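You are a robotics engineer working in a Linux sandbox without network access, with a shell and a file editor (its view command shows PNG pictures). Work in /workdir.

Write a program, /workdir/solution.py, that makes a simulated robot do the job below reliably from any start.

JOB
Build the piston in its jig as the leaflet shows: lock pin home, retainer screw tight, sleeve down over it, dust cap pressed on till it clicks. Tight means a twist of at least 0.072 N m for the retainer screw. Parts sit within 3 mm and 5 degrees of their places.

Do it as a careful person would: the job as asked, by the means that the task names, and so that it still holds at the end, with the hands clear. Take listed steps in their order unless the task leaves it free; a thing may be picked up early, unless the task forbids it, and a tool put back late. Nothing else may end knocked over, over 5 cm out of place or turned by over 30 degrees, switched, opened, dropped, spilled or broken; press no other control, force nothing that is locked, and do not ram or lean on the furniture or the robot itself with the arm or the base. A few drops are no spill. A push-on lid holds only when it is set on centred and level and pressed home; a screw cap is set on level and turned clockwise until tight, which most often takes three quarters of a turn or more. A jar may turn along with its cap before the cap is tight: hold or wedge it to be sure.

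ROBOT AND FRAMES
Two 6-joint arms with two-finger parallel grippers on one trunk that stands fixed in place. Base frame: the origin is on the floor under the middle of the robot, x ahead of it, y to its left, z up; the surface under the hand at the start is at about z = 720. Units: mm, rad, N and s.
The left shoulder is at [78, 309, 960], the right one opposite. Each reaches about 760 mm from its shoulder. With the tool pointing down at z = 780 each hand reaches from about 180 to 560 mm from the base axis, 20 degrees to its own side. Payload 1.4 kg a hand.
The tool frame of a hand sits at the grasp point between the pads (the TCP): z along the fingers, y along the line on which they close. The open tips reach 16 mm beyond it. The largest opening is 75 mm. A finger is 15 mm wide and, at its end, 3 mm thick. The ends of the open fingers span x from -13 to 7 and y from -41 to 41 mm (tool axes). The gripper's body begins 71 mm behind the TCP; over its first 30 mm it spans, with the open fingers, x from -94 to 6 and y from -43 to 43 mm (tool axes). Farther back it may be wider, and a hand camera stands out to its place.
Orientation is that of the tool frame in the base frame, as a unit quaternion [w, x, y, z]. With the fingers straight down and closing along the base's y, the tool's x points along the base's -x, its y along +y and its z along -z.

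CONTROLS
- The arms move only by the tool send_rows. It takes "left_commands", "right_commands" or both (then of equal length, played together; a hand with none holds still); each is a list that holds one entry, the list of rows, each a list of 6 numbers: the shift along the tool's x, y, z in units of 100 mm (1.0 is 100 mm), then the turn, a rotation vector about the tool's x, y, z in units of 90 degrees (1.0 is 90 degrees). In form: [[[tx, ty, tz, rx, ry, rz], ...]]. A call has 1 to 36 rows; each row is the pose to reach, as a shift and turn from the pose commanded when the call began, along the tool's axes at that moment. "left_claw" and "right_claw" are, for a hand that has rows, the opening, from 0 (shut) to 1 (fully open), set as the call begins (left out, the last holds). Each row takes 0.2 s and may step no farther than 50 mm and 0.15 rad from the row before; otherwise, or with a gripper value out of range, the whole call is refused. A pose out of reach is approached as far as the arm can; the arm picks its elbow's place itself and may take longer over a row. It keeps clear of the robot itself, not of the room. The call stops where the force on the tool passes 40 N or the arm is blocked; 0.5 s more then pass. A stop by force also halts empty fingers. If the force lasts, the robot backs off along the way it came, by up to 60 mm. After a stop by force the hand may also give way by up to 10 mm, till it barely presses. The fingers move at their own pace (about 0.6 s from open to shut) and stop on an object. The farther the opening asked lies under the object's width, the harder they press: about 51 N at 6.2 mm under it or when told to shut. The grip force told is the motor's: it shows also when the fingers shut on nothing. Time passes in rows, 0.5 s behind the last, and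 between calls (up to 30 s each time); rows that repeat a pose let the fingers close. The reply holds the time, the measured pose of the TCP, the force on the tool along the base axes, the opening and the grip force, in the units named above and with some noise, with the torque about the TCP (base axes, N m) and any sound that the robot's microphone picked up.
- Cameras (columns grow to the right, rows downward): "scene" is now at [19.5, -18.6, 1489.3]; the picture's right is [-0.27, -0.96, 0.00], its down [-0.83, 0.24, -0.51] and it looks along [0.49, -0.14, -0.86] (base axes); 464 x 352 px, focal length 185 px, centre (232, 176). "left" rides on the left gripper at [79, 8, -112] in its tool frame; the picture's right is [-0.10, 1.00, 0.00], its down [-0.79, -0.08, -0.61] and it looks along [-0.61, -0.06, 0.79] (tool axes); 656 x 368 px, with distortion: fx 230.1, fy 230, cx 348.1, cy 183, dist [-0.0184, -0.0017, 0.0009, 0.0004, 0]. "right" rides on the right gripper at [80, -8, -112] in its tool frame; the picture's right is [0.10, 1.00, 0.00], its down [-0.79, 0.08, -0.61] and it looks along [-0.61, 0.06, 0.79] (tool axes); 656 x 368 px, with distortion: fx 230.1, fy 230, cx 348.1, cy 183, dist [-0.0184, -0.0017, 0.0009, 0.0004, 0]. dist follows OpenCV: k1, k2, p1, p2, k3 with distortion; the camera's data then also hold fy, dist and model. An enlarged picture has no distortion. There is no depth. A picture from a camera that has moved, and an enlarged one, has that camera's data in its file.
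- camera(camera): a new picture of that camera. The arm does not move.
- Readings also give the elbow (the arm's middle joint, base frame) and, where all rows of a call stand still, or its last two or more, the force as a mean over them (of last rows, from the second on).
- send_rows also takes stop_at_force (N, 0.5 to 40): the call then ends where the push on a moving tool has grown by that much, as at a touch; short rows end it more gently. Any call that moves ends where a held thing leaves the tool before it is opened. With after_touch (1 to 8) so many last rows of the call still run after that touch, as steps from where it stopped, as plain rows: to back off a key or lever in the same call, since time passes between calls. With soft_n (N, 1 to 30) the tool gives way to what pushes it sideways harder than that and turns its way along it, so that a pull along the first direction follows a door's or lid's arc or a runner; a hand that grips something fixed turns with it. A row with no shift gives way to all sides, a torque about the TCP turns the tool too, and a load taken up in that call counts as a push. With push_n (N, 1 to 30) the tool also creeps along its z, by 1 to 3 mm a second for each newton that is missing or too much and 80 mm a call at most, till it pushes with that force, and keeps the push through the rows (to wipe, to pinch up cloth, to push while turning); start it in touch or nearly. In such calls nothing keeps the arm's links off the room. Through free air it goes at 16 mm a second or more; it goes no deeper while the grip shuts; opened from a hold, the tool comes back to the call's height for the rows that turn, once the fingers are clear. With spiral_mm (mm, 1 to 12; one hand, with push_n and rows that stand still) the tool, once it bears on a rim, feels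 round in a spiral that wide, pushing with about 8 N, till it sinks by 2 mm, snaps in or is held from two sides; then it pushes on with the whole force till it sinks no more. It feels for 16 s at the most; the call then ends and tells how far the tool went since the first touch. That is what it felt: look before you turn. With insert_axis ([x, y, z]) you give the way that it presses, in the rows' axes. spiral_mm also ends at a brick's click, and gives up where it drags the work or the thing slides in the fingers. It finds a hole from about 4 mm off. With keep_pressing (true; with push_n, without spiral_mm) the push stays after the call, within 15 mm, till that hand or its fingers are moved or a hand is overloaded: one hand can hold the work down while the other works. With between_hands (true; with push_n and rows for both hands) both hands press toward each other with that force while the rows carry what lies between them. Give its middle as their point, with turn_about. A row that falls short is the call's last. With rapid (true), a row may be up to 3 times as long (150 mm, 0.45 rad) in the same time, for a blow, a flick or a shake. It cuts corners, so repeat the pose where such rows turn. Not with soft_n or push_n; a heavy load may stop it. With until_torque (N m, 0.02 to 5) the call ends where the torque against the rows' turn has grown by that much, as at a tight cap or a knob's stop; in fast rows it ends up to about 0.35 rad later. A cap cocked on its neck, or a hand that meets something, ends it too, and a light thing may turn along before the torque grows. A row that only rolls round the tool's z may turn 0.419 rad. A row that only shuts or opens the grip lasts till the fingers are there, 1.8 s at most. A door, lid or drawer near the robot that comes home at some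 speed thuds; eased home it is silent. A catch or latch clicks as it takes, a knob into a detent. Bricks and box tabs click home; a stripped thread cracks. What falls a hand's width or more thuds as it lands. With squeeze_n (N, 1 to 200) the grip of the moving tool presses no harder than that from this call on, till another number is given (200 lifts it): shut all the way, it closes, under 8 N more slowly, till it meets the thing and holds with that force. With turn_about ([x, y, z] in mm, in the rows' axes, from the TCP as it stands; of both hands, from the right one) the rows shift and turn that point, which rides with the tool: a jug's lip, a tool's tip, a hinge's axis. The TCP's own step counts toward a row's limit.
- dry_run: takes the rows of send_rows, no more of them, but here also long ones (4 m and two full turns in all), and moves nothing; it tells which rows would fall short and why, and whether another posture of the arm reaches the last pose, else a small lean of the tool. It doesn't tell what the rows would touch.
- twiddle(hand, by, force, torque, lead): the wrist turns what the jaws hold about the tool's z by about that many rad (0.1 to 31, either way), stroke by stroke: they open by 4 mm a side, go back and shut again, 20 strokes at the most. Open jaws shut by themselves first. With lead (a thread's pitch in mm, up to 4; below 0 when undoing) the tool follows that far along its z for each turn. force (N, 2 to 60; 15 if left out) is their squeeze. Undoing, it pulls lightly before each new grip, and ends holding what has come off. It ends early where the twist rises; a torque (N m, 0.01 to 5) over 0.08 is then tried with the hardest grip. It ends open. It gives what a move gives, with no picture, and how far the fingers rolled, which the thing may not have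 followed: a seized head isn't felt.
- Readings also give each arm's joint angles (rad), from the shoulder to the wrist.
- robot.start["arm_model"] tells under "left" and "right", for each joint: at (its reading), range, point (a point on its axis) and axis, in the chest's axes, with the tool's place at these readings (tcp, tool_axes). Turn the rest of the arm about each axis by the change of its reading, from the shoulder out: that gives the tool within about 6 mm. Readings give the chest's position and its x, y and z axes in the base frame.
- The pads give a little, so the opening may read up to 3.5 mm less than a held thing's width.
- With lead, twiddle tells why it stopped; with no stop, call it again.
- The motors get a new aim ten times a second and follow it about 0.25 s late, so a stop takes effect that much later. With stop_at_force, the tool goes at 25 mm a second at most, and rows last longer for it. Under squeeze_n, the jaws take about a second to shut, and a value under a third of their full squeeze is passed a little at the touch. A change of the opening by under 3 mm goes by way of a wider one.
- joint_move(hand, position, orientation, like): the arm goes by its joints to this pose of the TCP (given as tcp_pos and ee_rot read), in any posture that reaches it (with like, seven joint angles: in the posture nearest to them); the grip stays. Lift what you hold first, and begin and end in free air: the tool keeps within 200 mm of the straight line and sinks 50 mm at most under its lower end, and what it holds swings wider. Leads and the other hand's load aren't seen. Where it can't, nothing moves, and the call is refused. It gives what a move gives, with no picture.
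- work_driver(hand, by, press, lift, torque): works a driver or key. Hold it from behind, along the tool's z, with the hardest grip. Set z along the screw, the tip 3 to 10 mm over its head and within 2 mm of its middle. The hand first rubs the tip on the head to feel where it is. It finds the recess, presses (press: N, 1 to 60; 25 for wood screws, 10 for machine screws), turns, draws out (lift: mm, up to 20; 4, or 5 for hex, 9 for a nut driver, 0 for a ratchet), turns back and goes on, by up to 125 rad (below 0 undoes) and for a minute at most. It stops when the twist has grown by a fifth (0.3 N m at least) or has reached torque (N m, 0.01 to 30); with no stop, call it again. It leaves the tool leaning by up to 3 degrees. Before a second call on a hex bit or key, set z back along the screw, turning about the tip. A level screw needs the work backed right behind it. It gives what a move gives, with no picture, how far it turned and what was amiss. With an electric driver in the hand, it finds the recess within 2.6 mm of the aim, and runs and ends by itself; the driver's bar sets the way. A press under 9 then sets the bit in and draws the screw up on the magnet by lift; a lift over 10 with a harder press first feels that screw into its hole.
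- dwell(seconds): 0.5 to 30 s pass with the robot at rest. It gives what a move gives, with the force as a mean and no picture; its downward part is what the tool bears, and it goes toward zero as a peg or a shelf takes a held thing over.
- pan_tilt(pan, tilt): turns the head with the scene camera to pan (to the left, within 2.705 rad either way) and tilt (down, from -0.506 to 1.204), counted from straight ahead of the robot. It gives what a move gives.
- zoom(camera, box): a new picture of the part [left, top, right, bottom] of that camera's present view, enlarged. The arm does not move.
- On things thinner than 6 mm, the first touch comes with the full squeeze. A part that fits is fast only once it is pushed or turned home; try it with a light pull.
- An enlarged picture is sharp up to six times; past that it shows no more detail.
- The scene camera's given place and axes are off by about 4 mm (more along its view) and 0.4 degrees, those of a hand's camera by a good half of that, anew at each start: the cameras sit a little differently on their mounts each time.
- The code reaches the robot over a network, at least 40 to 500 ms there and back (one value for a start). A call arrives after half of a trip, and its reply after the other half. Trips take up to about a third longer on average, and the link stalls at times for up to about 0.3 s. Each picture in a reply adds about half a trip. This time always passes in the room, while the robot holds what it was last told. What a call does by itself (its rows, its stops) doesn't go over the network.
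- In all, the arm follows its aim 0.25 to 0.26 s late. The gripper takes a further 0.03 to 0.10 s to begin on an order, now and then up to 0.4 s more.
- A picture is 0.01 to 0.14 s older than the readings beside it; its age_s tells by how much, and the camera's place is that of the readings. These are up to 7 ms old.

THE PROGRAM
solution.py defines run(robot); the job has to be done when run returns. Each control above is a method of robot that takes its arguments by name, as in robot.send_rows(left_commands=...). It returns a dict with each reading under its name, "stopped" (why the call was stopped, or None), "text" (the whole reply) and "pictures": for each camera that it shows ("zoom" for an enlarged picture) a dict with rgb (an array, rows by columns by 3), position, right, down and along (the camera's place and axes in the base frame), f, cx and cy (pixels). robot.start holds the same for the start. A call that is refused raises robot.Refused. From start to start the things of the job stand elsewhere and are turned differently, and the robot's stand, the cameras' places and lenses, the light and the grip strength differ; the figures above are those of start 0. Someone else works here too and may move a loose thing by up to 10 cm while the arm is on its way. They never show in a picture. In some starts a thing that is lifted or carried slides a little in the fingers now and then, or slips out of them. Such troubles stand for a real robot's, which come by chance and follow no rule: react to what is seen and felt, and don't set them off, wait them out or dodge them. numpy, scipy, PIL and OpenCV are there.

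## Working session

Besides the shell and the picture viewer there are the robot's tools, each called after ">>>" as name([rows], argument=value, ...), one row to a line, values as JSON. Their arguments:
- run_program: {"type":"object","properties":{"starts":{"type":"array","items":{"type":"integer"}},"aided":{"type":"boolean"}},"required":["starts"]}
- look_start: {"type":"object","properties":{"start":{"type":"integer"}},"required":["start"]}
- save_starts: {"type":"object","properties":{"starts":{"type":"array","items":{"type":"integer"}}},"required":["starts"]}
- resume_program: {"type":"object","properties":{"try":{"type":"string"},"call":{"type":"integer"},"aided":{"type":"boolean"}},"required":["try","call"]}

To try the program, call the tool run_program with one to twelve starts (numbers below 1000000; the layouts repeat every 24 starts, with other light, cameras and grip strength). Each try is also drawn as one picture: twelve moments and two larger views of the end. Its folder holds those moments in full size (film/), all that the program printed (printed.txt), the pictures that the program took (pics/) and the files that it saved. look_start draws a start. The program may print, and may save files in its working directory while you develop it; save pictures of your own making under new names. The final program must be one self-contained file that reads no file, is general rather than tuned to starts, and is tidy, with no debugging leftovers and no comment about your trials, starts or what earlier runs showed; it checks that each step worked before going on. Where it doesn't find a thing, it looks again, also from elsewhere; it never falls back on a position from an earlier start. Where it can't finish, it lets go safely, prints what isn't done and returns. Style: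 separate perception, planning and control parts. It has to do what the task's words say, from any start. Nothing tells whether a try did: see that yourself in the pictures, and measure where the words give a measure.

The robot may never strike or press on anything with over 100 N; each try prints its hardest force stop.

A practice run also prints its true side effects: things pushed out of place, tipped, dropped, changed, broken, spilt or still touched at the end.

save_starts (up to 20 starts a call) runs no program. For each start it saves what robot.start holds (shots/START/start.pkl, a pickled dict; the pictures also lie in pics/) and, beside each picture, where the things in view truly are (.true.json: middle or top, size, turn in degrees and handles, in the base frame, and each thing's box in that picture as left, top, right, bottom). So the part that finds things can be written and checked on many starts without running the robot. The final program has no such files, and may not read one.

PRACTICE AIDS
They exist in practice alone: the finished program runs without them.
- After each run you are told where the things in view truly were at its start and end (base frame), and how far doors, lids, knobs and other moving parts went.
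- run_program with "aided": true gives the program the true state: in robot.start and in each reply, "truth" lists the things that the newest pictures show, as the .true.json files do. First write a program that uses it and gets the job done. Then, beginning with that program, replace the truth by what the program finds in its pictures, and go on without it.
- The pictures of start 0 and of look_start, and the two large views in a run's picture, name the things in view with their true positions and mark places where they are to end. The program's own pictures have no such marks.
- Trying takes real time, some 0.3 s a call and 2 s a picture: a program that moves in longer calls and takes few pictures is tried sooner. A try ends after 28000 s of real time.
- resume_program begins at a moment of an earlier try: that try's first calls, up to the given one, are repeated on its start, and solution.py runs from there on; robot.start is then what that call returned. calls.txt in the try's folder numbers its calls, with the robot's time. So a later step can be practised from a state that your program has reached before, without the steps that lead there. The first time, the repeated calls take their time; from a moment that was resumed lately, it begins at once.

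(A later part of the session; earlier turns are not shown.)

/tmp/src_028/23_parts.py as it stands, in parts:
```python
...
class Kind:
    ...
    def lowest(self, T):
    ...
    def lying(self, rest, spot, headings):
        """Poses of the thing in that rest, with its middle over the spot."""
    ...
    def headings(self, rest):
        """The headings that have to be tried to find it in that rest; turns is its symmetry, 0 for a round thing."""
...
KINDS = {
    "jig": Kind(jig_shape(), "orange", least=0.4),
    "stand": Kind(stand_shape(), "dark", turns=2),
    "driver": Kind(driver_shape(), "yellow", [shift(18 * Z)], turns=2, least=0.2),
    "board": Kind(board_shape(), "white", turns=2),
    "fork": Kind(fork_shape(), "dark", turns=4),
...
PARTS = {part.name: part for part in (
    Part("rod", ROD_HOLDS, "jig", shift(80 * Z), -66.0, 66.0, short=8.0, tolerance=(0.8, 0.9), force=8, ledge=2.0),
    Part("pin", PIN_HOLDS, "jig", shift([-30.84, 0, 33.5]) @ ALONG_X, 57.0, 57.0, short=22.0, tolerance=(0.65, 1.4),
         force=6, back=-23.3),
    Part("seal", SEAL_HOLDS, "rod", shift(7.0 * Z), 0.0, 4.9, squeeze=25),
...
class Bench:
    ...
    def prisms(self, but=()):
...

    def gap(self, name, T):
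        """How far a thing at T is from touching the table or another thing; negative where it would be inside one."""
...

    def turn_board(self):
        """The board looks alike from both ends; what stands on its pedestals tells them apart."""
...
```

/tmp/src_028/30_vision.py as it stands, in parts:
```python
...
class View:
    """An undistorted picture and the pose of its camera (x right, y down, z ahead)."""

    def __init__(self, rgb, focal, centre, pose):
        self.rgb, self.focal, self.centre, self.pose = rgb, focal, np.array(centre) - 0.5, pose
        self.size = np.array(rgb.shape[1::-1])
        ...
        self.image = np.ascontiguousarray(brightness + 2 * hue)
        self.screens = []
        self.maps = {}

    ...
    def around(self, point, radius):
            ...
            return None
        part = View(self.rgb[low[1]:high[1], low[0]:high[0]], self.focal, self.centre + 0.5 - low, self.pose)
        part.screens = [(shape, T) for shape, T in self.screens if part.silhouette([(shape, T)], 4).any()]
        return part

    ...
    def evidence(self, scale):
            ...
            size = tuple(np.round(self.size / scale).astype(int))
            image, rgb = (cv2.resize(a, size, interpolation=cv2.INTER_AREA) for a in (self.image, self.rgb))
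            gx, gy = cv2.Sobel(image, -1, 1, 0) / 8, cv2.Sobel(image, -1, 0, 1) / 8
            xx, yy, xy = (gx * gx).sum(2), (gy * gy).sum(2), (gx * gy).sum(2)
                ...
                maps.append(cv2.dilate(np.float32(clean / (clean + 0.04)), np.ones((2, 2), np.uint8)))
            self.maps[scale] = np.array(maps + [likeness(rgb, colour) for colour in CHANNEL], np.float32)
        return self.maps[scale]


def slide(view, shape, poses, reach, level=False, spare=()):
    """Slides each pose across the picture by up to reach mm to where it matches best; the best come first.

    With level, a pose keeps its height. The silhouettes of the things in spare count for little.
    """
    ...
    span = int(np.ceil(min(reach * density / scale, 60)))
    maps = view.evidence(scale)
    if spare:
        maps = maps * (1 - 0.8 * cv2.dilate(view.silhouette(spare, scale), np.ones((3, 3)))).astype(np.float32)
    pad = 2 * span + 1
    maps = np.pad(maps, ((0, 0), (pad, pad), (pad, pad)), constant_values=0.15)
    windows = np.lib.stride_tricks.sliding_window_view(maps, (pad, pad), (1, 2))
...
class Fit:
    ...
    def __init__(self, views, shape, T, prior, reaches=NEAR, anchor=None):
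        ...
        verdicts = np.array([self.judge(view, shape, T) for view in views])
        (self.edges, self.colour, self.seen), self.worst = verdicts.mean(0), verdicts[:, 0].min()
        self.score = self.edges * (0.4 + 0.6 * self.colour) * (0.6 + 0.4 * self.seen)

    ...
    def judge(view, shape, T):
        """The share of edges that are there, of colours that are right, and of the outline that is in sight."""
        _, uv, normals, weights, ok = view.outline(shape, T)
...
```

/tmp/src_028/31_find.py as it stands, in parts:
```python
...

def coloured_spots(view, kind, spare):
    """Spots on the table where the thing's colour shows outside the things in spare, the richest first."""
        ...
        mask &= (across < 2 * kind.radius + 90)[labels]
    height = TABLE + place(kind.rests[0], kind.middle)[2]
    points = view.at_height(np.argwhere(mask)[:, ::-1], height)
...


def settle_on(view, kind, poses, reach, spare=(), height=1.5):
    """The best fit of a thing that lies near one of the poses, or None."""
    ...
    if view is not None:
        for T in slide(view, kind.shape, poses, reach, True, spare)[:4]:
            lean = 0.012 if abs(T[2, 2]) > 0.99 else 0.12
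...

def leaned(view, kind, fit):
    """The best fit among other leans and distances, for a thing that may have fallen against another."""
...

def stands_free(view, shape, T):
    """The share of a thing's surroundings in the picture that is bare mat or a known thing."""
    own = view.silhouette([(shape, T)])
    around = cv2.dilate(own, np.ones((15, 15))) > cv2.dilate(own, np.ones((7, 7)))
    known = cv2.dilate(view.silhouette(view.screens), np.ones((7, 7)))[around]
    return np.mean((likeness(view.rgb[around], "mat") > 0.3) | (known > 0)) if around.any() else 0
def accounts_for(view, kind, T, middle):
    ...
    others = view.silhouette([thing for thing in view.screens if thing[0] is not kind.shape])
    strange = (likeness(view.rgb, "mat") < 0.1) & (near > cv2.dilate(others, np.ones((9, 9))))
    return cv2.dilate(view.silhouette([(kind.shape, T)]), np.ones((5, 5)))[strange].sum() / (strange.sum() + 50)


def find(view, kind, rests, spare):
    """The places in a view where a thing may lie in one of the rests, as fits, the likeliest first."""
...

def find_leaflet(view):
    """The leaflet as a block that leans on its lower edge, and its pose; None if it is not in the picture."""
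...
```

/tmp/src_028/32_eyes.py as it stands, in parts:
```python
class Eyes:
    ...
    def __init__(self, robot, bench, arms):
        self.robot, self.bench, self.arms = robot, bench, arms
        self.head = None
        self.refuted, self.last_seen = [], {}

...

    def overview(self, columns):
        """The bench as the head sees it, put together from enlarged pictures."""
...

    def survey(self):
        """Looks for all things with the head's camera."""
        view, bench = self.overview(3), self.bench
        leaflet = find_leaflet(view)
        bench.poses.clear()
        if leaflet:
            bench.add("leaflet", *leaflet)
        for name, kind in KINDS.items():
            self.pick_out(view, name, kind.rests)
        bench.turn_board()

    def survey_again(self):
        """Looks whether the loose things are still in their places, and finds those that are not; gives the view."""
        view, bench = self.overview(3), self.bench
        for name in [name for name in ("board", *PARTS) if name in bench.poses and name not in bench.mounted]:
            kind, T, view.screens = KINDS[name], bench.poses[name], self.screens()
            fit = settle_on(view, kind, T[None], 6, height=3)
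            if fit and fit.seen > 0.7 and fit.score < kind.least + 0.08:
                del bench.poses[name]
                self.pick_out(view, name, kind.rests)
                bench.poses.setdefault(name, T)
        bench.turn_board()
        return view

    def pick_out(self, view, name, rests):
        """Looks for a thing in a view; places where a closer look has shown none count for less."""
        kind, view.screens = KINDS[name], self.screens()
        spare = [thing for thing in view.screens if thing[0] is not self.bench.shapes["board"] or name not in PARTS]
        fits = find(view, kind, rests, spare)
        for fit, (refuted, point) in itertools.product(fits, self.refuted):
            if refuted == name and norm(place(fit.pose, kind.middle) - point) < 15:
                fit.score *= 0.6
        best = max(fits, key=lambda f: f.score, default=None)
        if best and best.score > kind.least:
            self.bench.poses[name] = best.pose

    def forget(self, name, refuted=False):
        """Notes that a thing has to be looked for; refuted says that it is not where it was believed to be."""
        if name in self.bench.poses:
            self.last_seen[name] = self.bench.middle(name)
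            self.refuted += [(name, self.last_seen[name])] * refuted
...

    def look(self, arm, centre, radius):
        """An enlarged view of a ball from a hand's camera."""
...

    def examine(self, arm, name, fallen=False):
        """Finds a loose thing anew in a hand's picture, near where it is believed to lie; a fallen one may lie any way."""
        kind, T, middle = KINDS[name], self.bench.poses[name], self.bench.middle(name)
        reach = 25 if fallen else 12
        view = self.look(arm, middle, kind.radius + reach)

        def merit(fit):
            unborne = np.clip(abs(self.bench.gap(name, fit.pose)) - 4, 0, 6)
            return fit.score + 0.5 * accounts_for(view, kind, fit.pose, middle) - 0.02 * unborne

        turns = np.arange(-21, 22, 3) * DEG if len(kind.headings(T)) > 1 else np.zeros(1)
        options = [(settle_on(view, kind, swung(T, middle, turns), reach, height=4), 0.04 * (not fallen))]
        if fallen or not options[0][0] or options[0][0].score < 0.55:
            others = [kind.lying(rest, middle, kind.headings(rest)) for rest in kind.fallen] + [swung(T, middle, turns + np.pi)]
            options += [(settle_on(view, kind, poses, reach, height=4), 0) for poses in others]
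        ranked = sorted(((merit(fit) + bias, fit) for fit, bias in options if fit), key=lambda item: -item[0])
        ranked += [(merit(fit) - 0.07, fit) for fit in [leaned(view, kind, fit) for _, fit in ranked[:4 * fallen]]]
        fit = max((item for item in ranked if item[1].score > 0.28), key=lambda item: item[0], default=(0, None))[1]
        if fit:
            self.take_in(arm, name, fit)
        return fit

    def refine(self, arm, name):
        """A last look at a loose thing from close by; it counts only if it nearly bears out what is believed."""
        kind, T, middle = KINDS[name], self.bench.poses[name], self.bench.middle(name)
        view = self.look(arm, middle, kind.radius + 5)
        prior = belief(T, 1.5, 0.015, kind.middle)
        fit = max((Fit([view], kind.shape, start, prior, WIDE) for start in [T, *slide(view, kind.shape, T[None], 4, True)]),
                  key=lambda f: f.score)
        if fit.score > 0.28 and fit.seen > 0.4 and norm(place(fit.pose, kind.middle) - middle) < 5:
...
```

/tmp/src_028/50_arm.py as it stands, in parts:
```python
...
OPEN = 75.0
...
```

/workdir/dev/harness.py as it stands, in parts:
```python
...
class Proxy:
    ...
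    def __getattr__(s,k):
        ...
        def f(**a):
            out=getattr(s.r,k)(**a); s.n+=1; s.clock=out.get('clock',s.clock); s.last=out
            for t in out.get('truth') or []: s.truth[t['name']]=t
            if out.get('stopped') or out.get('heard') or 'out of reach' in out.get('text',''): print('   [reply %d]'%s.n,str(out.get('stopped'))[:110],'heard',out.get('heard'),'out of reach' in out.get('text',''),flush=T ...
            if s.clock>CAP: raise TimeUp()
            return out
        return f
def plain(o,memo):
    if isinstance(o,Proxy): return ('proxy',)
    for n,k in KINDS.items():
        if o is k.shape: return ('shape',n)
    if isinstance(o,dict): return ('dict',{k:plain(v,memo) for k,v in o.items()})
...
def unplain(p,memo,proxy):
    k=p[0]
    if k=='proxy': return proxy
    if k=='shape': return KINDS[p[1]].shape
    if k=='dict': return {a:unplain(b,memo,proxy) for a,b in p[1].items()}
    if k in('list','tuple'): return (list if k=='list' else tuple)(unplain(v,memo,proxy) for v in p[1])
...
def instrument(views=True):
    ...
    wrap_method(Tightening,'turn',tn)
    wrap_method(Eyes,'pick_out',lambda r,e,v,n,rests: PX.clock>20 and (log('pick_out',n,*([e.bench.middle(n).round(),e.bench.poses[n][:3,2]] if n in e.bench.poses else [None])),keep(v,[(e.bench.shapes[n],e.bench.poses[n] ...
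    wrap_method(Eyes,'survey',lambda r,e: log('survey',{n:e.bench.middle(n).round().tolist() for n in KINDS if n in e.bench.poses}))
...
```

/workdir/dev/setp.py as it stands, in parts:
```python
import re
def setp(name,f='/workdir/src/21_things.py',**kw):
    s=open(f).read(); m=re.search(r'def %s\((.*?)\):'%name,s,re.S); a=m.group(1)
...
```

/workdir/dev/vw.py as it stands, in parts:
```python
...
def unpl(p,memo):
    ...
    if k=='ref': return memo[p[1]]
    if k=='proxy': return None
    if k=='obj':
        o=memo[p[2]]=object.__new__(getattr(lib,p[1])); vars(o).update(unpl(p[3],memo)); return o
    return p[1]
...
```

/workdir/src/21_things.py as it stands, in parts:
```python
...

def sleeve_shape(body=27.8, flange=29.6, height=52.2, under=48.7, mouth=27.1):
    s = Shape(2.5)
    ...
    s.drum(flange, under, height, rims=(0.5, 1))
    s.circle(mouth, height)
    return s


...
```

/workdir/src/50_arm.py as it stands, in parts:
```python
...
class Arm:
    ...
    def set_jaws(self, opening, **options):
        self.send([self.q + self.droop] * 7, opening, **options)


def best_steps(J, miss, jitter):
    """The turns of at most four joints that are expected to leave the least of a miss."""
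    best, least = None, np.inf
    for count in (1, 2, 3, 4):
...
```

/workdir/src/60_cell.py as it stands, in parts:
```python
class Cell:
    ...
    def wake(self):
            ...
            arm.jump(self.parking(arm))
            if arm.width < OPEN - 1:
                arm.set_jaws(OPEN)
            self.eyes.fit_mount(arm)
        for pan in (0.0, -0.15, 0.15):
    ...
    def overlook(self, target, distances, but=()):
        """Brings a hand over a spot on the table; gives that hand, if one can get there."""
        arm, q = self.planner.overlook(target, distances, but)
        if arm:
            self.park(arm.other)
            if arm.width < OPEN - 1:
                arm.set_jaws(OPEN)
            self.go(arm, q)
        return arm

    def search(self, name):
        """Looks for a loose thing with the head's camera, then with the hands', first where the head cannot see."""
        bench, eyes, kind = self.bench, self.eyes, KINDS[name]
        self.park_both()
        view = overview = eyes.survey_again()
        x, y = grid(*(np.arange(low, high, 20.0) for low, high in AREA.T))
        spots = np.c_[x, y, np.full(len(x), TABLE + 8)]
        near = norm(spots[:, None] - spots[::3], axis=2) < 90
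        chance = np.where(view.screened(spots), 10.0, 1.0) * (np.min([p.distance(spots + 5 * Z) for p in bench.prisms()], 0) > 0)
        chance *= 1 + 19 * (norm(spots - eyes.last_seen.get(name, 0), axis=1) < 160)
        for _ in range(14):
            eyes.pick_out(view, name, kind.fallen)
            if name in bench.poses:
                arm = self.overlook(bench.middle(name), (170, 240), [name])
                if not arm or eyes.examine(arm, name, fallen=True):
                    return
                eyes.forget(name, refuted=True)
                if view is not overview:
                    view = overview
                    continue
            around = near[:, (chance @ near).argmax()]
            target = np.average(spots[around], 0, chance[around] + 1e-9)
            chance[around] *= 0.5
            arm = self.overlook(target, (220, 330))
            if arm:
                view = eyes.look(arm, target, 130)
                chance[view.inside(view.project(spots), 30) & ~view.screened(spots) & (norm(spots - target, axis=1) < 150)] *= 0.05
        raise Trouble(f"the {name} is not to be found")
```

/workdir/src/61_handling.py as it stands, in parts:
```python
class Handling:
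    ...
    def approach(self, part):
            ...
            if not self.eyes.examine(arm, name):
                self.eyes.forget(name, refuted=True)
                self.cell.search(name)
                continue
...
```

View /tmp/a.png

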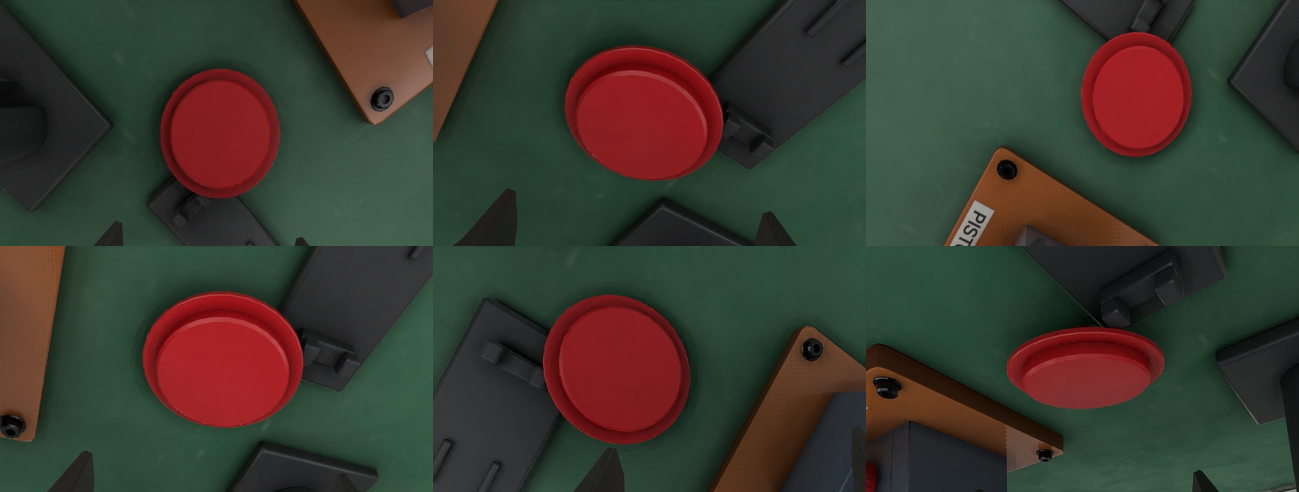

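```bash
cd /workdir/dev; cat > /tmp/e.py <<'EOF'
from ed import *
sub('30_vision.py',('''        (self.edges, self.colour, self.seen), self.worst = verdicts.mean(0), verdicts[:, 0].min()''',
'''        (self.edges, self.colour, self.seen, self.extent), self.worst = verdicts.mean(0), verdicts[:, 0].min()'''))
cut('30_vision.py','''        """The share of edges that are there, of colours''',None,'''        """The shares of edges that are there, of colours that are right, and of the outline that is in sight.

        Last comes the length (mm) of the edges found, less a part of those missed; edges that show as one count once.
        """
        _, uv, normals, weights, ok = view.outline(shape, T)
        if ok.sum() < 10:
            return 0, 0, 0, 0
        uv, normals, density = uv[ok], normals[ok], view.focal / max(view.depth(T[:3, 3]), 30)
        offsets, strength = view.seek(uv, normals, 2.5)
        found = strength / (strength + 0.02) * np.exp(-0.5 * (offsets / np.clip(0.2 * density, 0.7, 1.5)) ** 2)
        apart = uv[:, None] - uv
        crowd = np.exp(-((apart * normals[:, None]).sum(2) / 2.5) ** 2 - np.pi * (apart ** 2).sum(2) / (2 * shape.gap * density) ** 2)
        extent = 2 * shape.gap * np.sum((found - 0.3 * np.minimum(weights[ok], 1)) / crowd.sum(1))
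        spots, colours = view.spots(shape, T)
        rgb = view.rgb[tuple(spots.round().astype(int).T[::-1])]
        right = [np.minimum(1, 2 * likeness(rgb[colours == c], c)).sum() for c in set(colours)]
        return np.average(found, weights=weights[ok]), (sum(right) + 0.5) / (len(spots) + 1), weights[ok].sum() / weights.sum(), extent
''')
cut('31_find.py','def leaned','def stands_free','''def tumbled(view, kind, middle, reach):
    """Fits of a thing that may lie any way round near a point, as after a fall against another thing."""
    view = view.around(middle, kind.radius + reach + 10)
    if view is None:
        return []
    n, roll = grid(np.arange(110), np.arange(0, 180, 30 if kind.turns else 180) * DEG)
    poses = spin(Z, 2.4 * n) @ spin(Y, np.arccos(1 - (n + 0.5) / 55)) @ spin(Z, roll) @ shift(-kind.middle)
    poses = shift(view.at_height(view.project(middle), (TABLE + 2 - kind.lowest(poses))[:, None])) @ poses
    fits = []
    for T in slide(view, kind.shape, poses, reach, True)[:16]:
        for turns in (0.2, 0.1):
            fit = Fit([view], kind.shape, T, belief(T, 8, turns, kind.middle), WIDE)
            T = fit.pose
        fits.append(fit)
    return fits


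''')
cut('23_parts.py','    def gap(self','    def turn_board','''    def afloat(self, name, T):
        """How far a thing at T is from resting on the table or, if it is well above that, on another thing."""
        points = place(T, np.vstack([self.shapes[name].skin, self.shapes[name].spots]))
        height = points[:, 2].min() - TABLE
        return min([height] + [prism.distance(points).min() for prism in self.prisms([name]) if height > 5])

''')
sub('21_things.py',('''    s.circle(mouth, height)
    return s''','''    s.circle(mouth, height)
    s.circle(bore, 0)
    return s'''),('mouth=27.1)','mouth=27.1, bore=25.0)'))
EOF
PYTHONPATH=. python3 /tmp/e.py && cd .. && python3 build.py lib && cd dev && cat > t32.py <<'EOF'
"""hypothesis table on saved views"""
from vw import *
import sys
CK={'rod':'woken','pin':'rod','seal':'pin','retainer':'pin','screw':'pin','sleeve':'pin','cap':'pin'}
def table(run,pat,name,top=5,mid=None):
  out=[]
  for f in files(run,pat.split(',')):
    c=loadck(glob.glob(f'/workdir/runs/{run}*/ck_{CK[name]}.pkl')[0]); v,th=loadv(f); b=c.bench; kind=KINDS[name]
    b.shapes.update({n:k.shape for n,k in KINDS.items()})
    for n in PARTS: b.poses.pop(n,None)
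    for s,T in v.screens:
        for n,k in KINDS.items():
            if s is k.shape and n!=name: b.poses[n]=T
    v.screens=[s for s in v.screens if s[0] is not kind.shape]
    middle=place(th[0][1],kind.middle) if th else v.at_height(v.size/2,TABLE+10); t0=time.time()
    fits=[('R%d'%i,settle_on(v,kind,kind.lying(r,middle,kind.headings(r)),25,height=4)) for i,r in enumerate(kind.fallen)]
    fits+=[('T%d'%i,x) for i,x in enumerate(tumbled(v,kind,middle,25))]
    fits=sorted([(l,x) for l,x in fits if x],key=lambda a:-a[1].extent); print(f.split('/')[-1],'%.1fs'%(time.time()-t0)); seen=[]
    for l,x in fits:
        if l[0]=='T' and any(angle_between(x.pose[:3,2],a)<8*DEG for a in seen): continue
        if l[0]=='T': seen.append(x.pose[:3,2])
        if len(seen)>top and l[0]=='T': continue
        if x.extent>0.6*fits[0][1].extent: print('   %-4s ext %.1f score %.2f col %.2f acc %.2f afloat %5.1f'%(l,x.extent/kind.radius,x.score,x.colour,accounts_for(v,kind,x.pose,middle),b.afloat(name,x.pose)),x.pose[:3,2])
    out.append(draw(v,[(kind.shape,fits[0][1].pose)],1.5,True,20))
  return out
if __name__=='__main__':
    a=sys.argv[1:]; ims=[]
    for i in range(0,len(a),3): ims+=table(*a[i:i+3],top=3)
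    sheet(ims,cols=5,size=260)
EOF
python3 t32.py 028_start2 '*c1041_st*,*c1043_ex*,*c1058_st*,*c1098_st*,*c1100_ex*' cap 028_start2 '*c311_st*,*c275_st*,*c414_st*,*c248_st*,*c350_st*' seal 028_start10 '*c68_st*,*c100_st*,*c158_st*' rod 028_start4 '*c147_st*' pin 028_start4 '*c350_st*' retainer
```

```text
248_c1041_st_cap_r.pkl 5.0s
   T0   ext 7.8 score 0.56 col 0.59 acc 1.00 afloat   3.7 [-0.06  0.14 -0.99]
   R1   ext 4.8 score 0.47 col 0.58 acc 1.00 afloat   0.3 [-0. -0. -1.]
249_c1043_ex_cap_r.pkl 5.1s
   T1   ext 6.8 score 0.60 col 0.80 acc 1.00 afloat   3.2 [-0.08  0.11 -0.99]
255_c1058_st_cap_r.pkl 4.6s
   T4   ext 6.4 score 0.53 col 0.63 acc 1.00 afloat   2.6 [-0.08  0.12 -0.99]
265_c1098_st_cap_l.pkl 5.2s
   T9   ext 2.4 score 0.56 col 0.99 acc 0.75 afloat  -5.5 [ 0.15 -0.09  0.98]
   T8   ext 2.3 score 0.51 col 0.99 acc 0.75 afloat  -9.1 [-0.15  0.09 -0.98]
   T1   ext 2.0 score 0.35 col 0.89 acc 0.88 afloat   6.3 [ 0.03  0.1  -0.99]
266_c1100_ex_cap_l.pkl 5.3s
   T4   ext 0.8 score 0.30 col 0.93 acc 0.38 afloat  -1.3 [-0.26 -0.   -0.97]
   T2   ext 0.5 score 0.24 col 0.74 acc 0.30 afloat  -5.5 [-0.3   0.4  -0.87]
   T3   ext 0.5 score 0.30 col 0.92 acc 0.42 afloat  11.3 [-0.    0.16 -0.99]
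082_c311_st_seal_l.pkl 3.0s
   R1   ext 6.6 score 0.61 col 0.88 acc 0.98 afloat   0.3 [-0. -0.  1.]
   T1   ext 6.4 score 0.61 col 0.83 acc 0.98 afloat  -0.8 [-0.07  0.04  1.  ]
   T3   ext 6.0 score 0.58 col 0.76 acc 0.98 afloat  -1.3 [ 0.04 -0.14  0.99]
   T4   ext 5.5 score 0.56 col 0.78 acc 0.97 afloat  -2.5 [0.17 0.03 0.99]
075_c275_st_seal_l.pkl 3.1s
   T5   ext 4.6 score 0.68 col 0.78 acc 1.00 afloat   0.3 [-0.08  0.03 -1.  ]
   R2   ext 4.5 score 0.68 col 0.80 acc 1.00 afloat   2.2 [ 0.  0. -1.]
   T3   ext 3.8 score 0.62 col 0.81 acc 1.00 afloat  -1.8 [-0.04 -0.17 -0.98]
102_c414_st_seal_l.pkl 3.0s
   T14  ext 6.3 score 0.62 col 0.85 acc 0.97 afloat   4.2 [-0.1   0.02  0.99]
   R3   ext 6.3 score 0.57 col 0.82 acc 0.98 afloat   6.2 [-0. -0.  1.]
   T2   ext 5.7 score 0.56 col 0.77 acc 0.97 afloat   4.7 [ 0.  -0.1  1. ]
   T13  ext 5.5 score 0.54 col 0.78 acc 0.98 afloat   3.3 [0.02 0.17 0.99]
068_c248_st_seal_r.pkl 2.7s
   T7   ext 6.9 score 0.65 col 0.90 acc 0.86 afloat   3.2 [ 0.36 -0.22  0.91]
089_c350_st_seal_l.pkl 2.3s
   T3   ext 4.8 score 0.69 col 0.80 acc 1.00 afloat   0.8 [-0.08  0.02 -1.  ]
   T10  ext 4.2 score 0.64 col 0.79 acc 1.00 afloat   1.1 [ 0.06 -0.05 -1.  ]
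   R2   ext 4.2 score 0.63 col 0.87 acc 1.00 afloat   2.4 [-0. -0. -1.]
   T7   ext 4.0 score 0.62 col 0.78 acc 1.00 afloat  -0.6 [ 0.11  0.09 -0.99]
   R1   ext 3.1 score 0.46 col 0.93 acc 0.98 afloat   0.3 [0. 0. 1.]
005_c68_st_rod_r.pkl 16.4s
   T4   ext 3.2 score 0.56 col 0.99 acc 0.94 afloat  -3.7 [0.25 0.94 0.23]
   R1   ext 3.1 score 0.54 col 0.99 acc 0.94 afloat  -1.4 [0.24 0.93 0.27]
012_c100_st_rod_r.pkl 14.8s
   R1   ext 3.5 score 0.49 col 0.84 acc 1.00 afloat  -0.3 [-0.84  0.48  0.26]
   T0   ext 3.5 score 0.48 col 0.84 acc 1.00 afloat  -0.3 [-0.84  0.48  0.26]
023_c158_st_rod_l.pkl 13.4s
   T0   ext 3.5 score 0.52 col 0.98 acc 0.99 afloat  -4.7 [0.43 0.88 0.2 ]
   R1   ext 3.1 score 0.52 col 0.98 acc 0.99 afloat  -0.7 [0.42 0.87 0.25]
028_c147_st_pin_r.pkl 4.6s
   T0   ext 0.9 score 0.38 col 0.91 acc 0.97 afloat  -6.7 [-0.39 -0.9  -0.18]
   T8   ext 0.8 score 0.36 col 0.77 acc 0.99 afloat  -6.4 [-0.27 -0.59 -0.76]
   T1   ext 0.7 score 0.36 col 0.92 acc 0.93 afloat   2.7 [-0.34 -0.82  0.45]
095_c350_st_retainer_r.pkl 2.6s
   T3   ext 5.1 score 0.58 col 0.98 acc 0.99 afloat  -0.3 [ 0.48 -0.05  0.88]
```

View /tmp/a.png

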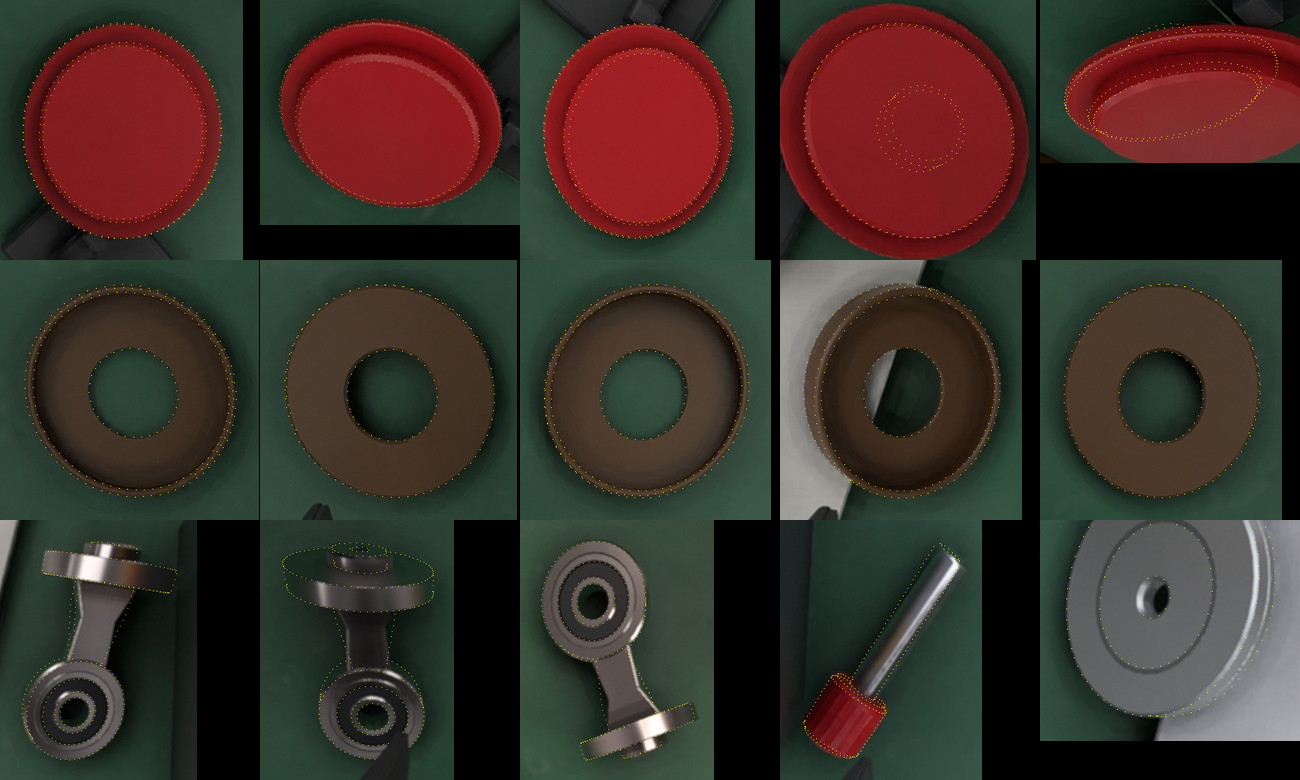

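```bash
cd /workdir/dev; cat > t33.py <<'EOF'
from vw import *
a,_=loadv(files('028_start10',['*search_rod*'])[0]); b,_=loadv(files('028_start10',['*search_sleeve*'])[0])
d=norm(cv2.GaussianBlur(b.image-a.image,(0,0),1.0),axis=2); print(d.shape,np.percentile(d,[50,90,95,99]),abs(a.pose-b.pose).max(),a.centre,b.centre)
im=b.rgb.copy(); m=(d>0.08)
Image.fromarray(np.vstack([im,np.uint8(np.where(m[...,None],im*1.5,0).clip(0,255))])).resize((1044,1056)).save('/tmp/a.png')
EOF
python3 t33.py
```

```text
(704, 1392) [0.01 0.05 0.21 0.98] 0.0 [634.2 308.8] [634.2 308.8]
```

View /tmp/a.png

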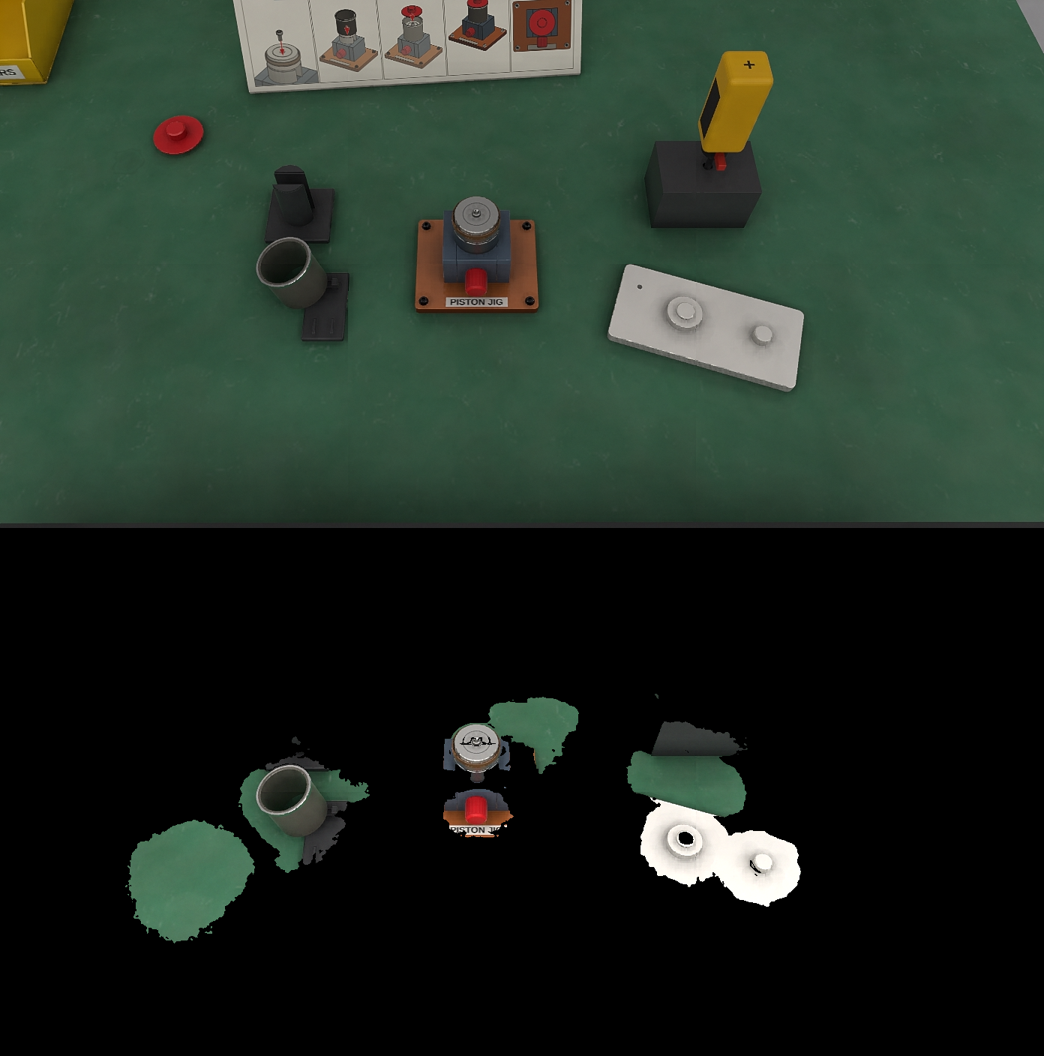

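```bash
cd /workdir/dev; cat > /tmp/e.py <<'EOF'
from ed import *
sub('30_vision.py',
('''    """An undistorted picture and the pose of its camera (x right, y down, z ahead)."""''',
 '''    """An undistorted picture and the pose of its camera (x right, y down, z ahead).

    screens are the things that may stand in the way, and dull marks the pixels that are of no interest to a search.
    """'''),
('''        self.screens = []
''','''        self.screens, self.dull = [], np.zeros(rgb.shape[:2], np.uint8)
'''),
('''        part = View(self.rgb[low[1]:high[1], low[0]:high[0]], self.focal, self.centre + 0.5 - low, self.pose)
''','''        window = np.s_[low[1]:high[1], low[0]:high[0]]
        part = View(self.rgb[window], self.focal, self.centre + 0.5 - low, self.pose)
        part.dull = self.dull[window]
'''),
('''            image, rgb = (cv2.resize(a, size, interpolation=cv2.INTER_AREA) for a in (self.image, self.rgb))
''','''            image, rgb, dull = (cv2.resize(a, size, interpolation=cv2.INTER_AREA) for a in (self.image, self.rgb, self.dull))
'''),
('''            self.maps[scale] = np.array(maps + [likeness(rgb, colour) for colour in CHANNEL], np.float32)
''','''            self.maps[scale] = np.float32((maps + [likeness(rgb, colour) for colour in CHANNEL]) * (1 - 0.8 * dull))
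'''),
('level=False, spare=()):','level=False):'),
('''    With level, a pose keeps its height. The silhouettes of the things in spare count for little.''','''    With level, a pose keeps its height.'''),
('''    maps = view.evidence(scale)
    if spare:
        maps = maps * (1 - 0.8 * cv2.dilate(view.silhouette(spare, scale), np.ones((3, 3)))).astype(np.float32)
    pad = 2 * span + 1
    maps = np.pad(maps, ((0, 0)''','''    pad = 2 * span + 1
    maps = np.pad(view.evidence(scale), ((0, 0)'''),
('''def slide(view''','''def grown(mask, pixels):
    return cv2.dilate(np.uint8(mask), np.ones((2 * pixels + 1,) * 2))


def slide(view'''))
cut('31_find.py','def coloured_spots','    height = TABLE + place(kind.rests','''def coloured_spots(view, kind, colour):
    """Spots on the table where a colour shows on an area that may be the thing, the richest first."""
    mask = likeness(cv2.GaussianBlur(view.rgb, (0, 0), 0.7), colour) > (0.75 if colour == "metal" else 0.5)
    mask = cv2.morphologyEx(mask & (1 - view.dull), cv2.MORPH_OPEN, np.ones((2, 2)))
    if colour == "metal":
        _, labels, sizes, centres = cv2.connectedComponentsWithStats(mask)
        across = np.maximum(sizes[:, 2], sizes[:, 3]) * view.depth(view.at_height(centres, TABLE)) / view.focal
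        mask &= (across < 2 * kind.radius + 90)[labels]
''')
sub('31_find.py',('reach, spare=(), height=1.5)','reach, height=1.5)'),('reach, True, spare)[:4]','reach, True)[:4]'),
('''    around = cv2.dilate(own, np.ones((15, 15))) > cv2.dilate(own, np.ones((7, 7)))
    known = cv2.dilate(view.silhouette(view.screens), np.ones((7, 7)))[around]''','''    around = grown(own, 7) > grown(own, 3)
    known = grown(view.silhouette(view.screens), 3)[around]'''),
('(near > cv2.dilate(others, np.ones((9, 9))))','(near > grown(others, 4))'),
('cv2.dilate(view.silhouette([(kind.shape, T)]), np.ones((5, 5)))[strange]','grown(view.silhouette([(kind.shape, T)]), 2)[strange]'),
('''        fits.append(fit)
    return fits
''','''        fits.append(fit)
    return fits
'''))
cut('31_find.py','def find(view','def find_leaflet','''def find(view, kind, rests, colours, enough=np.inf):
    """The places in a view where a thing may lie in one of the rests, as fits, the likeliest first."""
    fits, spots = [], []
    for spot in [spot for colour in colours for spot in coloured_spots(view, kind, colour)]:
        if any(norm(spot - other) < 5 for other in spots) or any(fit.score > enough for fit in fits):
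            continue
        spots.append(spot)
        for rest in rests:
            fit = settle_on(view, kind, kind.lying(rest, spot, kind.headings(rest)), max(8, 0.7 * kind.radius))
            if fit:
                fit.score *= min(1, 0.1 + 1.2 * stands_free(view, kind.shape, fit.pose))
                fits.append(fit)
    distinct = []
    for fit in sorted(fits, key=lambda f: -f.score):
        if all(norm(place(fit.pose, kind.middle) - place(f.pose, kind.middle)) > 8 + 0.5 * kind.radius for f in distinct):
            distinct.append(fit)
    return distinct


''')
cut('32_eyes.py','    def survey(self)','    def look(self','''    def survey(self):
        """Looks for all things with the head's camera."""
        view, bench = self.overview(), self.bench
        leaflet = find_leaflet(view)
        bench.poses.clear()
        if leaflet:
            bench.add("leaflet", *leaflet)
        for name in KINDS:
            self.pick_out(view, name)
        bench.turn_board()
        self.first_view, self.first_poses = view, dict(bench.poses)

    def survey_again(self):
        """Looks whether the loose things are still in their places, and finds those that are not; gives the view."""
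        view, bench = self.overview(), self.bench
        for name in [name for name in ("board", *PARTS) if name in bench.poses and name not in bench.mounted]:
            kind, T, view.screens = KINDS[name], bench.poses[name], self.screens()
            view.dull[:] = 0
            fit = settle_on(view, kind, T[None], 6, height=3)
            if fit and fit.seen > 0.7 and fit.score < kind.least + 0.08:
                del bench.poses[name]
                self.pick_out(view, name)
                bench.poses.setdefault(name, T)
        bench.turn_board()
        return view

    def mark_known(self, view, name):
        """Marks what is known to be something else than the thing; a part may lie on the board."""
        view.screens = self.screens()
        beneath = self.bench.shapes["board"] if name in PARTS else None
        view.dull = grown(view.silhouette([thing for thing in view.screens if thing[0] is not beneath]), 2)

    def mark_unchanged(self, view, name):
        """Marks what an overview has in common with the first one, or what has moved but is known."""
        shapes, poses, view.screens = self.bench.shapes, self.bench.poses, self.screens()
        changed = norm(cv2.GaussianBlur(view.image - self.first_view.image, (0, 0), 1), axis=2) > 0.15
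        if name in self.first_poses:
            changed = changed | view.silhouette([(shapes[name], self.first_poses[name])])
        parts = view.silhouette([(shapes[other], poses[other]) for other in PARTS if other in poses])
        view.dull = 1 - grown(changed, 2) | grown(parts, 2)

    def pick_out(self, view, name):
        """Looks in a view for a thing that lies as it is laid out."""
        kind = KINDS[name]
        self.mark_known(view, name)
        fits = find(view, kind, kind.rests, [kind.colour], 0.58 if kind.radius > 20 else 1)
        if fits and fits[0].score > kind.least:
            self.bench.poses[name] = fits[0].pose

    def likely_poses(self, view, name):
        """Where in a view a lost part may lie, the likeliest first; where a closer look has shown none comes last."""
        kind, ranked = KINDS[name], []
        for fit in find(view, kind, kind.fallen, dict.fromkeys([kind.colour, "metal"])):
            middle = place(fit.pose, kind.middle)
            refuted = any(other == name and norm(middle - point) < 15 for other, point in self.refuted)
            if fit.score > 0.6 * kind.least:
                ranked.append((fit.score + 0.1 * (norm(middle - self.last_seen.get(name, 0)) < 130) - 0.25 * refuted, fit.pose))
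        return [T for _, T in sorted(ranked, key=lambda item: -item[0])]

    def forget(self, name, refuted=False):
        """Notes that a thing has to be looked for; refuted says that it is not where it was believed to be."""
        if name in self.bench.poses:
            if refuted:
                self.refuted.append((name, self.bench.middle(name)))
            else:
                self.last_seen[name] = self.bench.middle(name)
            del self.bench.poses[name]

''')
sub('32_eyes.py',('''        self.head = None
''','''        self.head, self.first_view, self.first_poses = None, None, {}
'''),('def overview(self, columns):','def overview(self, columns=3):'))
cut('32_eyes.py','    def examine(self','    def refine(self','''    def examine(self, arm, name, fallen=False):
        """Finds a loose thing anew in a hand's picture, near where it is believed to lie; a fallen one may lie any way."""
        bench, kind, T, middle = self.bench, KINDS[name], self.bench.poses[name], self.bench.middle(name)
        reach = 25 if fallen else 12
        arm.model.trim = np.zeros(6)
        view = self.look(arm, middle, kind.radius + reach)
        turns = np.arange(-21, 22, 3) * DEG if len(kind.headings(T)) > 1 else np.zeros(1)
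        fits = [settle_on(view, kind, swung(T, middle, turns), reach, height=4)]
        if fallen or not fits[0] or fits[0].score < 0.55:
            rests = kind.fallen if fallen else kind.rests * (len(turns) > 1)
            fits += [settle_on(view, kind, kind.lying(rest, middle, kind.headings(rest)), reach, height=4) for rest in rests]
        options = [(fit, 0.04 * (fit is fits[0] and not fallen)) for fit in fits if fit]
        for fit in tumbled(view, kind, middle, reach) if fallen else ():
            fit.anchor = shift(-bench.afloat(name, fit.pose) * Z) @ fit.pose
            options.append((fit, -0.06))
        options = [(fit, bias) for fit, bias in options if fit.score > 0.28]
        if not options:
            return None
        longest = max(kind.radius, *(fit.extent for fit, _ in options))

        def merit(fit, bias):
            unborne = np.clip(abs(bench.afloat(name, fit.pose)) - 4, 0, 8) * fallen
            return bias + 0.6 * fit.score + 0.4 * fit.extent / longest + 0.5 * accounts_for(view, kind, fit.pose, middle) - 0.035 * unborne

        fit = max(options, key=lambda option: merit(*option))[0]
        self.take_in(arm, name, fit)
        return fit

''')
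cut('60_cell.py','    def search(self',None,'''    def search(self, name):
        """Looks for a loose part with the head's camera, then with the hands', first where the head cannot see."""
        bench, eyes = self.bench, self.eyes
        self.park_both()
        view = eyes.survey_again()
        eyes.mark_unchanged(view, name)
        if self.follow_up(name, eyes.likely_poses(view, name)[:4]):
            return
        x, y = grid(*(np.arange(low, high, 20.0) for low, high in AREA.T))
        spots = np.c_[x, y, np.full(len(x), TABLE + 8)]
        near = norm(spots[:, None] - spots[::3], axis=2) < 90
        chance = np.where(view.screened(spots), 10.0, 1.0) * (np.min([p.distance(spots + 5 * Z) for p in bench.prisms()], 0) > 0)
        chance *= 1 + 19 * (norm(spots - eyes.last_seen.get(name, 0), axis=1) < 160)
        for _ in range(9):
            around = near[:, (chance @ near).argmax()]
            target = np.average(spots[around], 0, chance[around] + 1e-9)
            chance[around] *= 0.5
            arm = self.overlook(target, (220, 330))
            if arm:
                view = eyes.look(arm, target, 130)
                chance[view.inside(view.project(spots), 30) & ~view.screened(spots) & (norm(spots - target, axis=1) < 150)] *= 0.05
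                eyes.mark_known(view, name)
                if self.follow_up(name, eyes.likely_poses(view, name)[:1]):
                    return
        raise Trouble(f"the {name} is not to be found")

    def follow_up(self, name, poses):
        """Takes a close look at each place where a part may lie; gives whether it was found."""
        for T in poses:
            self.bench.poses[name] = T
            arm = self.overlook(self.bench.middle(name), (170, 240), [name])
            if arm and self.eyes.examine(arm, name, fallen=True):
                return True
            self.eyes.forget(name, refuted=True)
        return False
''')
sub('60_cell.py',('''        arm, q = self.planner.overlook(target, distances, but)
        if arm:
            self.park(arm.other)
            if arm.width < OPEN - 1:
                arm.set_jaws(OPEN)
            self.go(arm, q)
        return arm
''','''        arm, q = self.planner.overlook(target, distances, but)
        with contextlib.suppress(NoWay):
            if arm:
                self.park(arm.other)
                arm.open_wide()
                self.go(arm, q)
                return arm
        return None
'''),('''            if arm.width < OPEN - 1:
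                arm.set_jaws(OPEN)
            self.eyes.fit_mount''','''            arm.open_wide()
            self.eyes.fit_mount'''))
sub('61_handling.py',('''            if arm.width < OPEN - 1:
                arm.set_jaws(OPEN)
''','''            arm.open_wide()
'''),('''                self.eyes.forget(name, refuted=True)
''','''                self.eyes.forget(name)
'''))
sub('50_arm.py',('''        self.send([self.q + self.droop] * 7, opening, **options)
''','''        self.send([self.q + self.droop] * 7, opening, **options)

    def open_wide(self):
        if self.width < OPEN - 1:
            self.set_jaws(OPEN)
'''))
sub('dev/harness.py',('''    wrap_method(Eyes,'pick_out',lambda r,e,v,n,rests: PX''','''    wrap_method(Eyes,'likely_poses',lambda r,e,v,n: (log('likely',n,[place(T,KINDS[n].middle).round().tolist() for T in r[:5]]),keep(v,[(e.bench.shapes[n],T) for T in r[:3]],'likely_'+n)))
    wrap_method(Eyes,'pick_out',lambda r,e,v,n: PX'''),
('''    if isinstance(o,Proxy): return ('proxy',)
''','''    if isinstance(o,Proxy): return ('proxy',)
    if isinstance(o,View): return ('view',o.rgb,o.focal,o.centre+.5,o.pose)
'''),('''    if k=='proxy': return proxy
''','''    if k=='proxy': return proxy
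    if k=='view': return View(*p[1:])
'''),
('''            for t in out.get('truth') or []: s.truth[t['name']]=t
''','''            for t in out.get('truth') or []:
                o=s.truth.get(t['name']); s.truth[t['name']]=t
                if o and 'driver' in t['name'] and {k:v for k,v in o.items() if k!='box'}!={k:v for k,v in t.items() if k!='box'}: print('   [reply %d] DRIVER'%s.n,{k:v for k,v in t.items() if k!='box'})
'''))
sub('dev/vw.py',('''    if k=='proxy': return None
''','''    if k=='proxy': return None
    if k=='view': return View(*p[1:])
'''))
EOF
PYTHONPATH=. python3 /tmp/e.py && cd .. && python3 build.py lib && cd dev && cat > t34.py <<'EOF'
"""offline search on a saved overview, with the run's first overview from pics"""
from vw import *
import json
def first(run):
    fs=sorted(glob.glob(f'/workdir/runs/{run}/pics/*zoom*.png')); out=[]
    for f in fs:
        j=json.load(open(f[:-4]+'.json')); im=np.array(Image.open(f).convert('RGB'))
        if im.shape[:2]==(352,464): out.append(im)
        if len(out)==6: break
    return np.vstack([np.hstack(out[:3]),np.hstack(out[3:])])
def test(run,pat,name):
    f=files(run,[pat])[0]; v,th=loadv(f); c=loadck(f'/workdir/runs/{run}/ck_woken.pkl'); e,b=c.eyes,c.bench; b.shapes.update({n:k.shape for n,k in KINDS.items()})
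    e.first_view=View(first(run),v.focal,v.centre+.5,v.pose); e.first_poses=dict(b.poses)
    for n in PARTS: b.poses.pop(n,None)
    for s,T in v.screens:
        for n,k in KINDS.items():
            if s is k.shape and n!=name: b.poses[n]=T
    t0=time.time(); e.mark_unchanged(v,name); k=KINDS[name]
    fits=find(v,k,k.fallen,dict.fromkeys([k.colour,'metal']))
    print(f.split('/')[-1],'%.1fs'%(time.time()-t0),[(round(x.score,2),place(x.pose,k.middle).round().astype(int).tolist()) for x in fits[:5]])
    return [draw(v,[(k.shape,x.pose)],3,True,25) for x in fits[:2]]
if __name__=='__main__':
    ims=[]
    for run in sys.argv[1:]:
        done={}
        for f in files(run,['*search_*']):
            n=f[:-4].split('_')[-1]
            if n in PARTS and loadv(f)[0].size[0]>1000 and done.get(n,0)<(1 if n=='sleeve' else 2): done[n]=done.get(n,0)+1; ims+=test(run,f.split('/')[-1],n)
    sheet(ims,cols=8,size=160)
EOF
ls ../runs/028_start10/pics | head -20; python3 t34.py 028_start10 028_start2 028_start4 028_start1
```

```text
000_left.json
000_left.png
000_right.json
000_right.png
000_scene.json
000_scene.png
002_zoom.json
002_zoom.png
004_zoom.json
004_zoom.png
006_scene.json
006_scene.png
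007_zoom.json
007_zoom.png
008_zoom.json
008_zoom.png
009_zoom.json
009_zoom.png
010_zoom.json
010_zoom.png
004_c66_search_rod.pkl 15.0s [(np.float64(0.62), [487, -245, 736]), (np.float64(0.4), [498, -224, 753])]
011_c97_search_rod.pkl 4.7s [(np.float64(0.57), [302, 2, 736])]
193_c686_search_sleeve.pkl 12.9s [(np.float64(0.56), [484, 9, 760]), (np.float64(0.41), [452, 197, 749]), (np.float64(0.29), [475, -37, 760]), (np.float64(0.27), [453, 3, 760]), (np.float64(0.21), [424, 4, 758])]
063_c240_search_seal.pkl 5.1s [(np.float64(0.38), [500, -142, 735]), (np.float64(0.38), [447, -432, 723]), (np.float64(0.23), [449, -154, 735]), (np.float64(0.23), [439, -423, 745]), (np.float64(0.17), [513, -174, 745])]
074_c272_search_seal.pkl 5.7s [(np.float64(0.71), [324, 156, 735]), (np.float64(0.38), [500, -142, 735]), (np.float64(0.24), [429, -144, 745]), (np.float64(0.24), [445, -152, 735]), (np.float64(0.22), [428, -164, 735])]
221_c918_search_screw.pkl 7.4s [(np.float64(0.59), [425, -210, 735]), (np.float64(0.51), [431, -213, 724]), (np.float64(0.43), [449, -178, 735]), (np.float64(0.43), [430, -362, 735]), (np.float64(0.41), [411, -386, 735])]
230_c961_search_screw.pkl 7.0s [(np.float64(0.59), [425, -210, 735]), (np.float64(0.52), [431, -213, 724]), (np.float64(0.45), [430, -375, 735]), (np.float64(0.43), [449, -178, 735]), (np.float64(0.41), [411, -386, 735])]
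247_c1039_search_cap.pkl 6.1s [(np.float64(0.38), [463, -28, 730]), (np.float64(0.19), [452, -147, 740]), (np.float64(0.19), [519, -170, 740]), (np.float64(0.16), [437, -188, 730]), (np.float64(0.14), [310, 153, 730])]
251_c1050_search_cap.pkl 5.9s [(np.float64(0.37), [463, -28, 730]), (np.float64(0.19), [519, -170, 740]), (np.float64(0.19), [455, -147, 730]), (np.float64(0.16), [450, -178, 729]), (np.float64(0.16), [432, -185, 742])]
027_c144_search_pin.pkl 3.1s [(np.float64(0.56), [546, -338, 729])]
031_c166_search_pin.pkl 6.4s [(np.float64(0.59), [544, -339, 730]), (np.float64(0.57), [702, -393, 729]), (np.float64(0.34), [770, -475, 741]), (np.float64(0.33), [754, -416, 741]), (np.float64(0.15), [648, -423, 729])]
094_c348_search_retainer.pkl 6.2s [(np.float64(0.37), [475, -273, 735]), (np.float64(0.33), [577, -121, 735]), (np.float64(0.3), [418, -282, 745]), (np.float64(0.24), [415, -364, 735]), (np.float64(0.23), [484, -111, 735])]
108_c324_search_screw.pkl 7.6s [(np.float64(0.65), [521, -199, 735]), (np.float64(0.63), [521, -185, 735]), (np.float64(0.58), [521, -215, 735]), (np.float64(0.49), [472, -314, 735]), (np.float64(0.46), [544, -171, 735])]
004_c66_search_rod.pkl 35.7s [(np.float64(0.52), [491, 15, 747]), (np.float64(0.47), [430, -30, 750]), (np.float64(0.46), [516, 26, 739]), (np.float64(0.46), [496, -15, 736]), (np.float64(0.4), [558, 192, 739])]
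011_c97_search_rod.pkl 38.8s [(np.float64(0.57), [302, 2, 736]), (np.float64(0.52), [491, 15, 747]), (np.float64(0.48), [499, -15, 736]), (np.float64(0.47), [516, 26, 739]), (np.float64(0.46), [430, -30, 750])]
193_c686_search_sleeve.pkl 23.9s [(np.float64(0.5), [679, -302, 749]), (np.float64(0.47), [542, -284, 749]), (np.float64(0.46), [573, -219, 760]), (np.float64(0.42), [515, 181, 760]), (np.float64(0.42), [463, -8, 760])]
```

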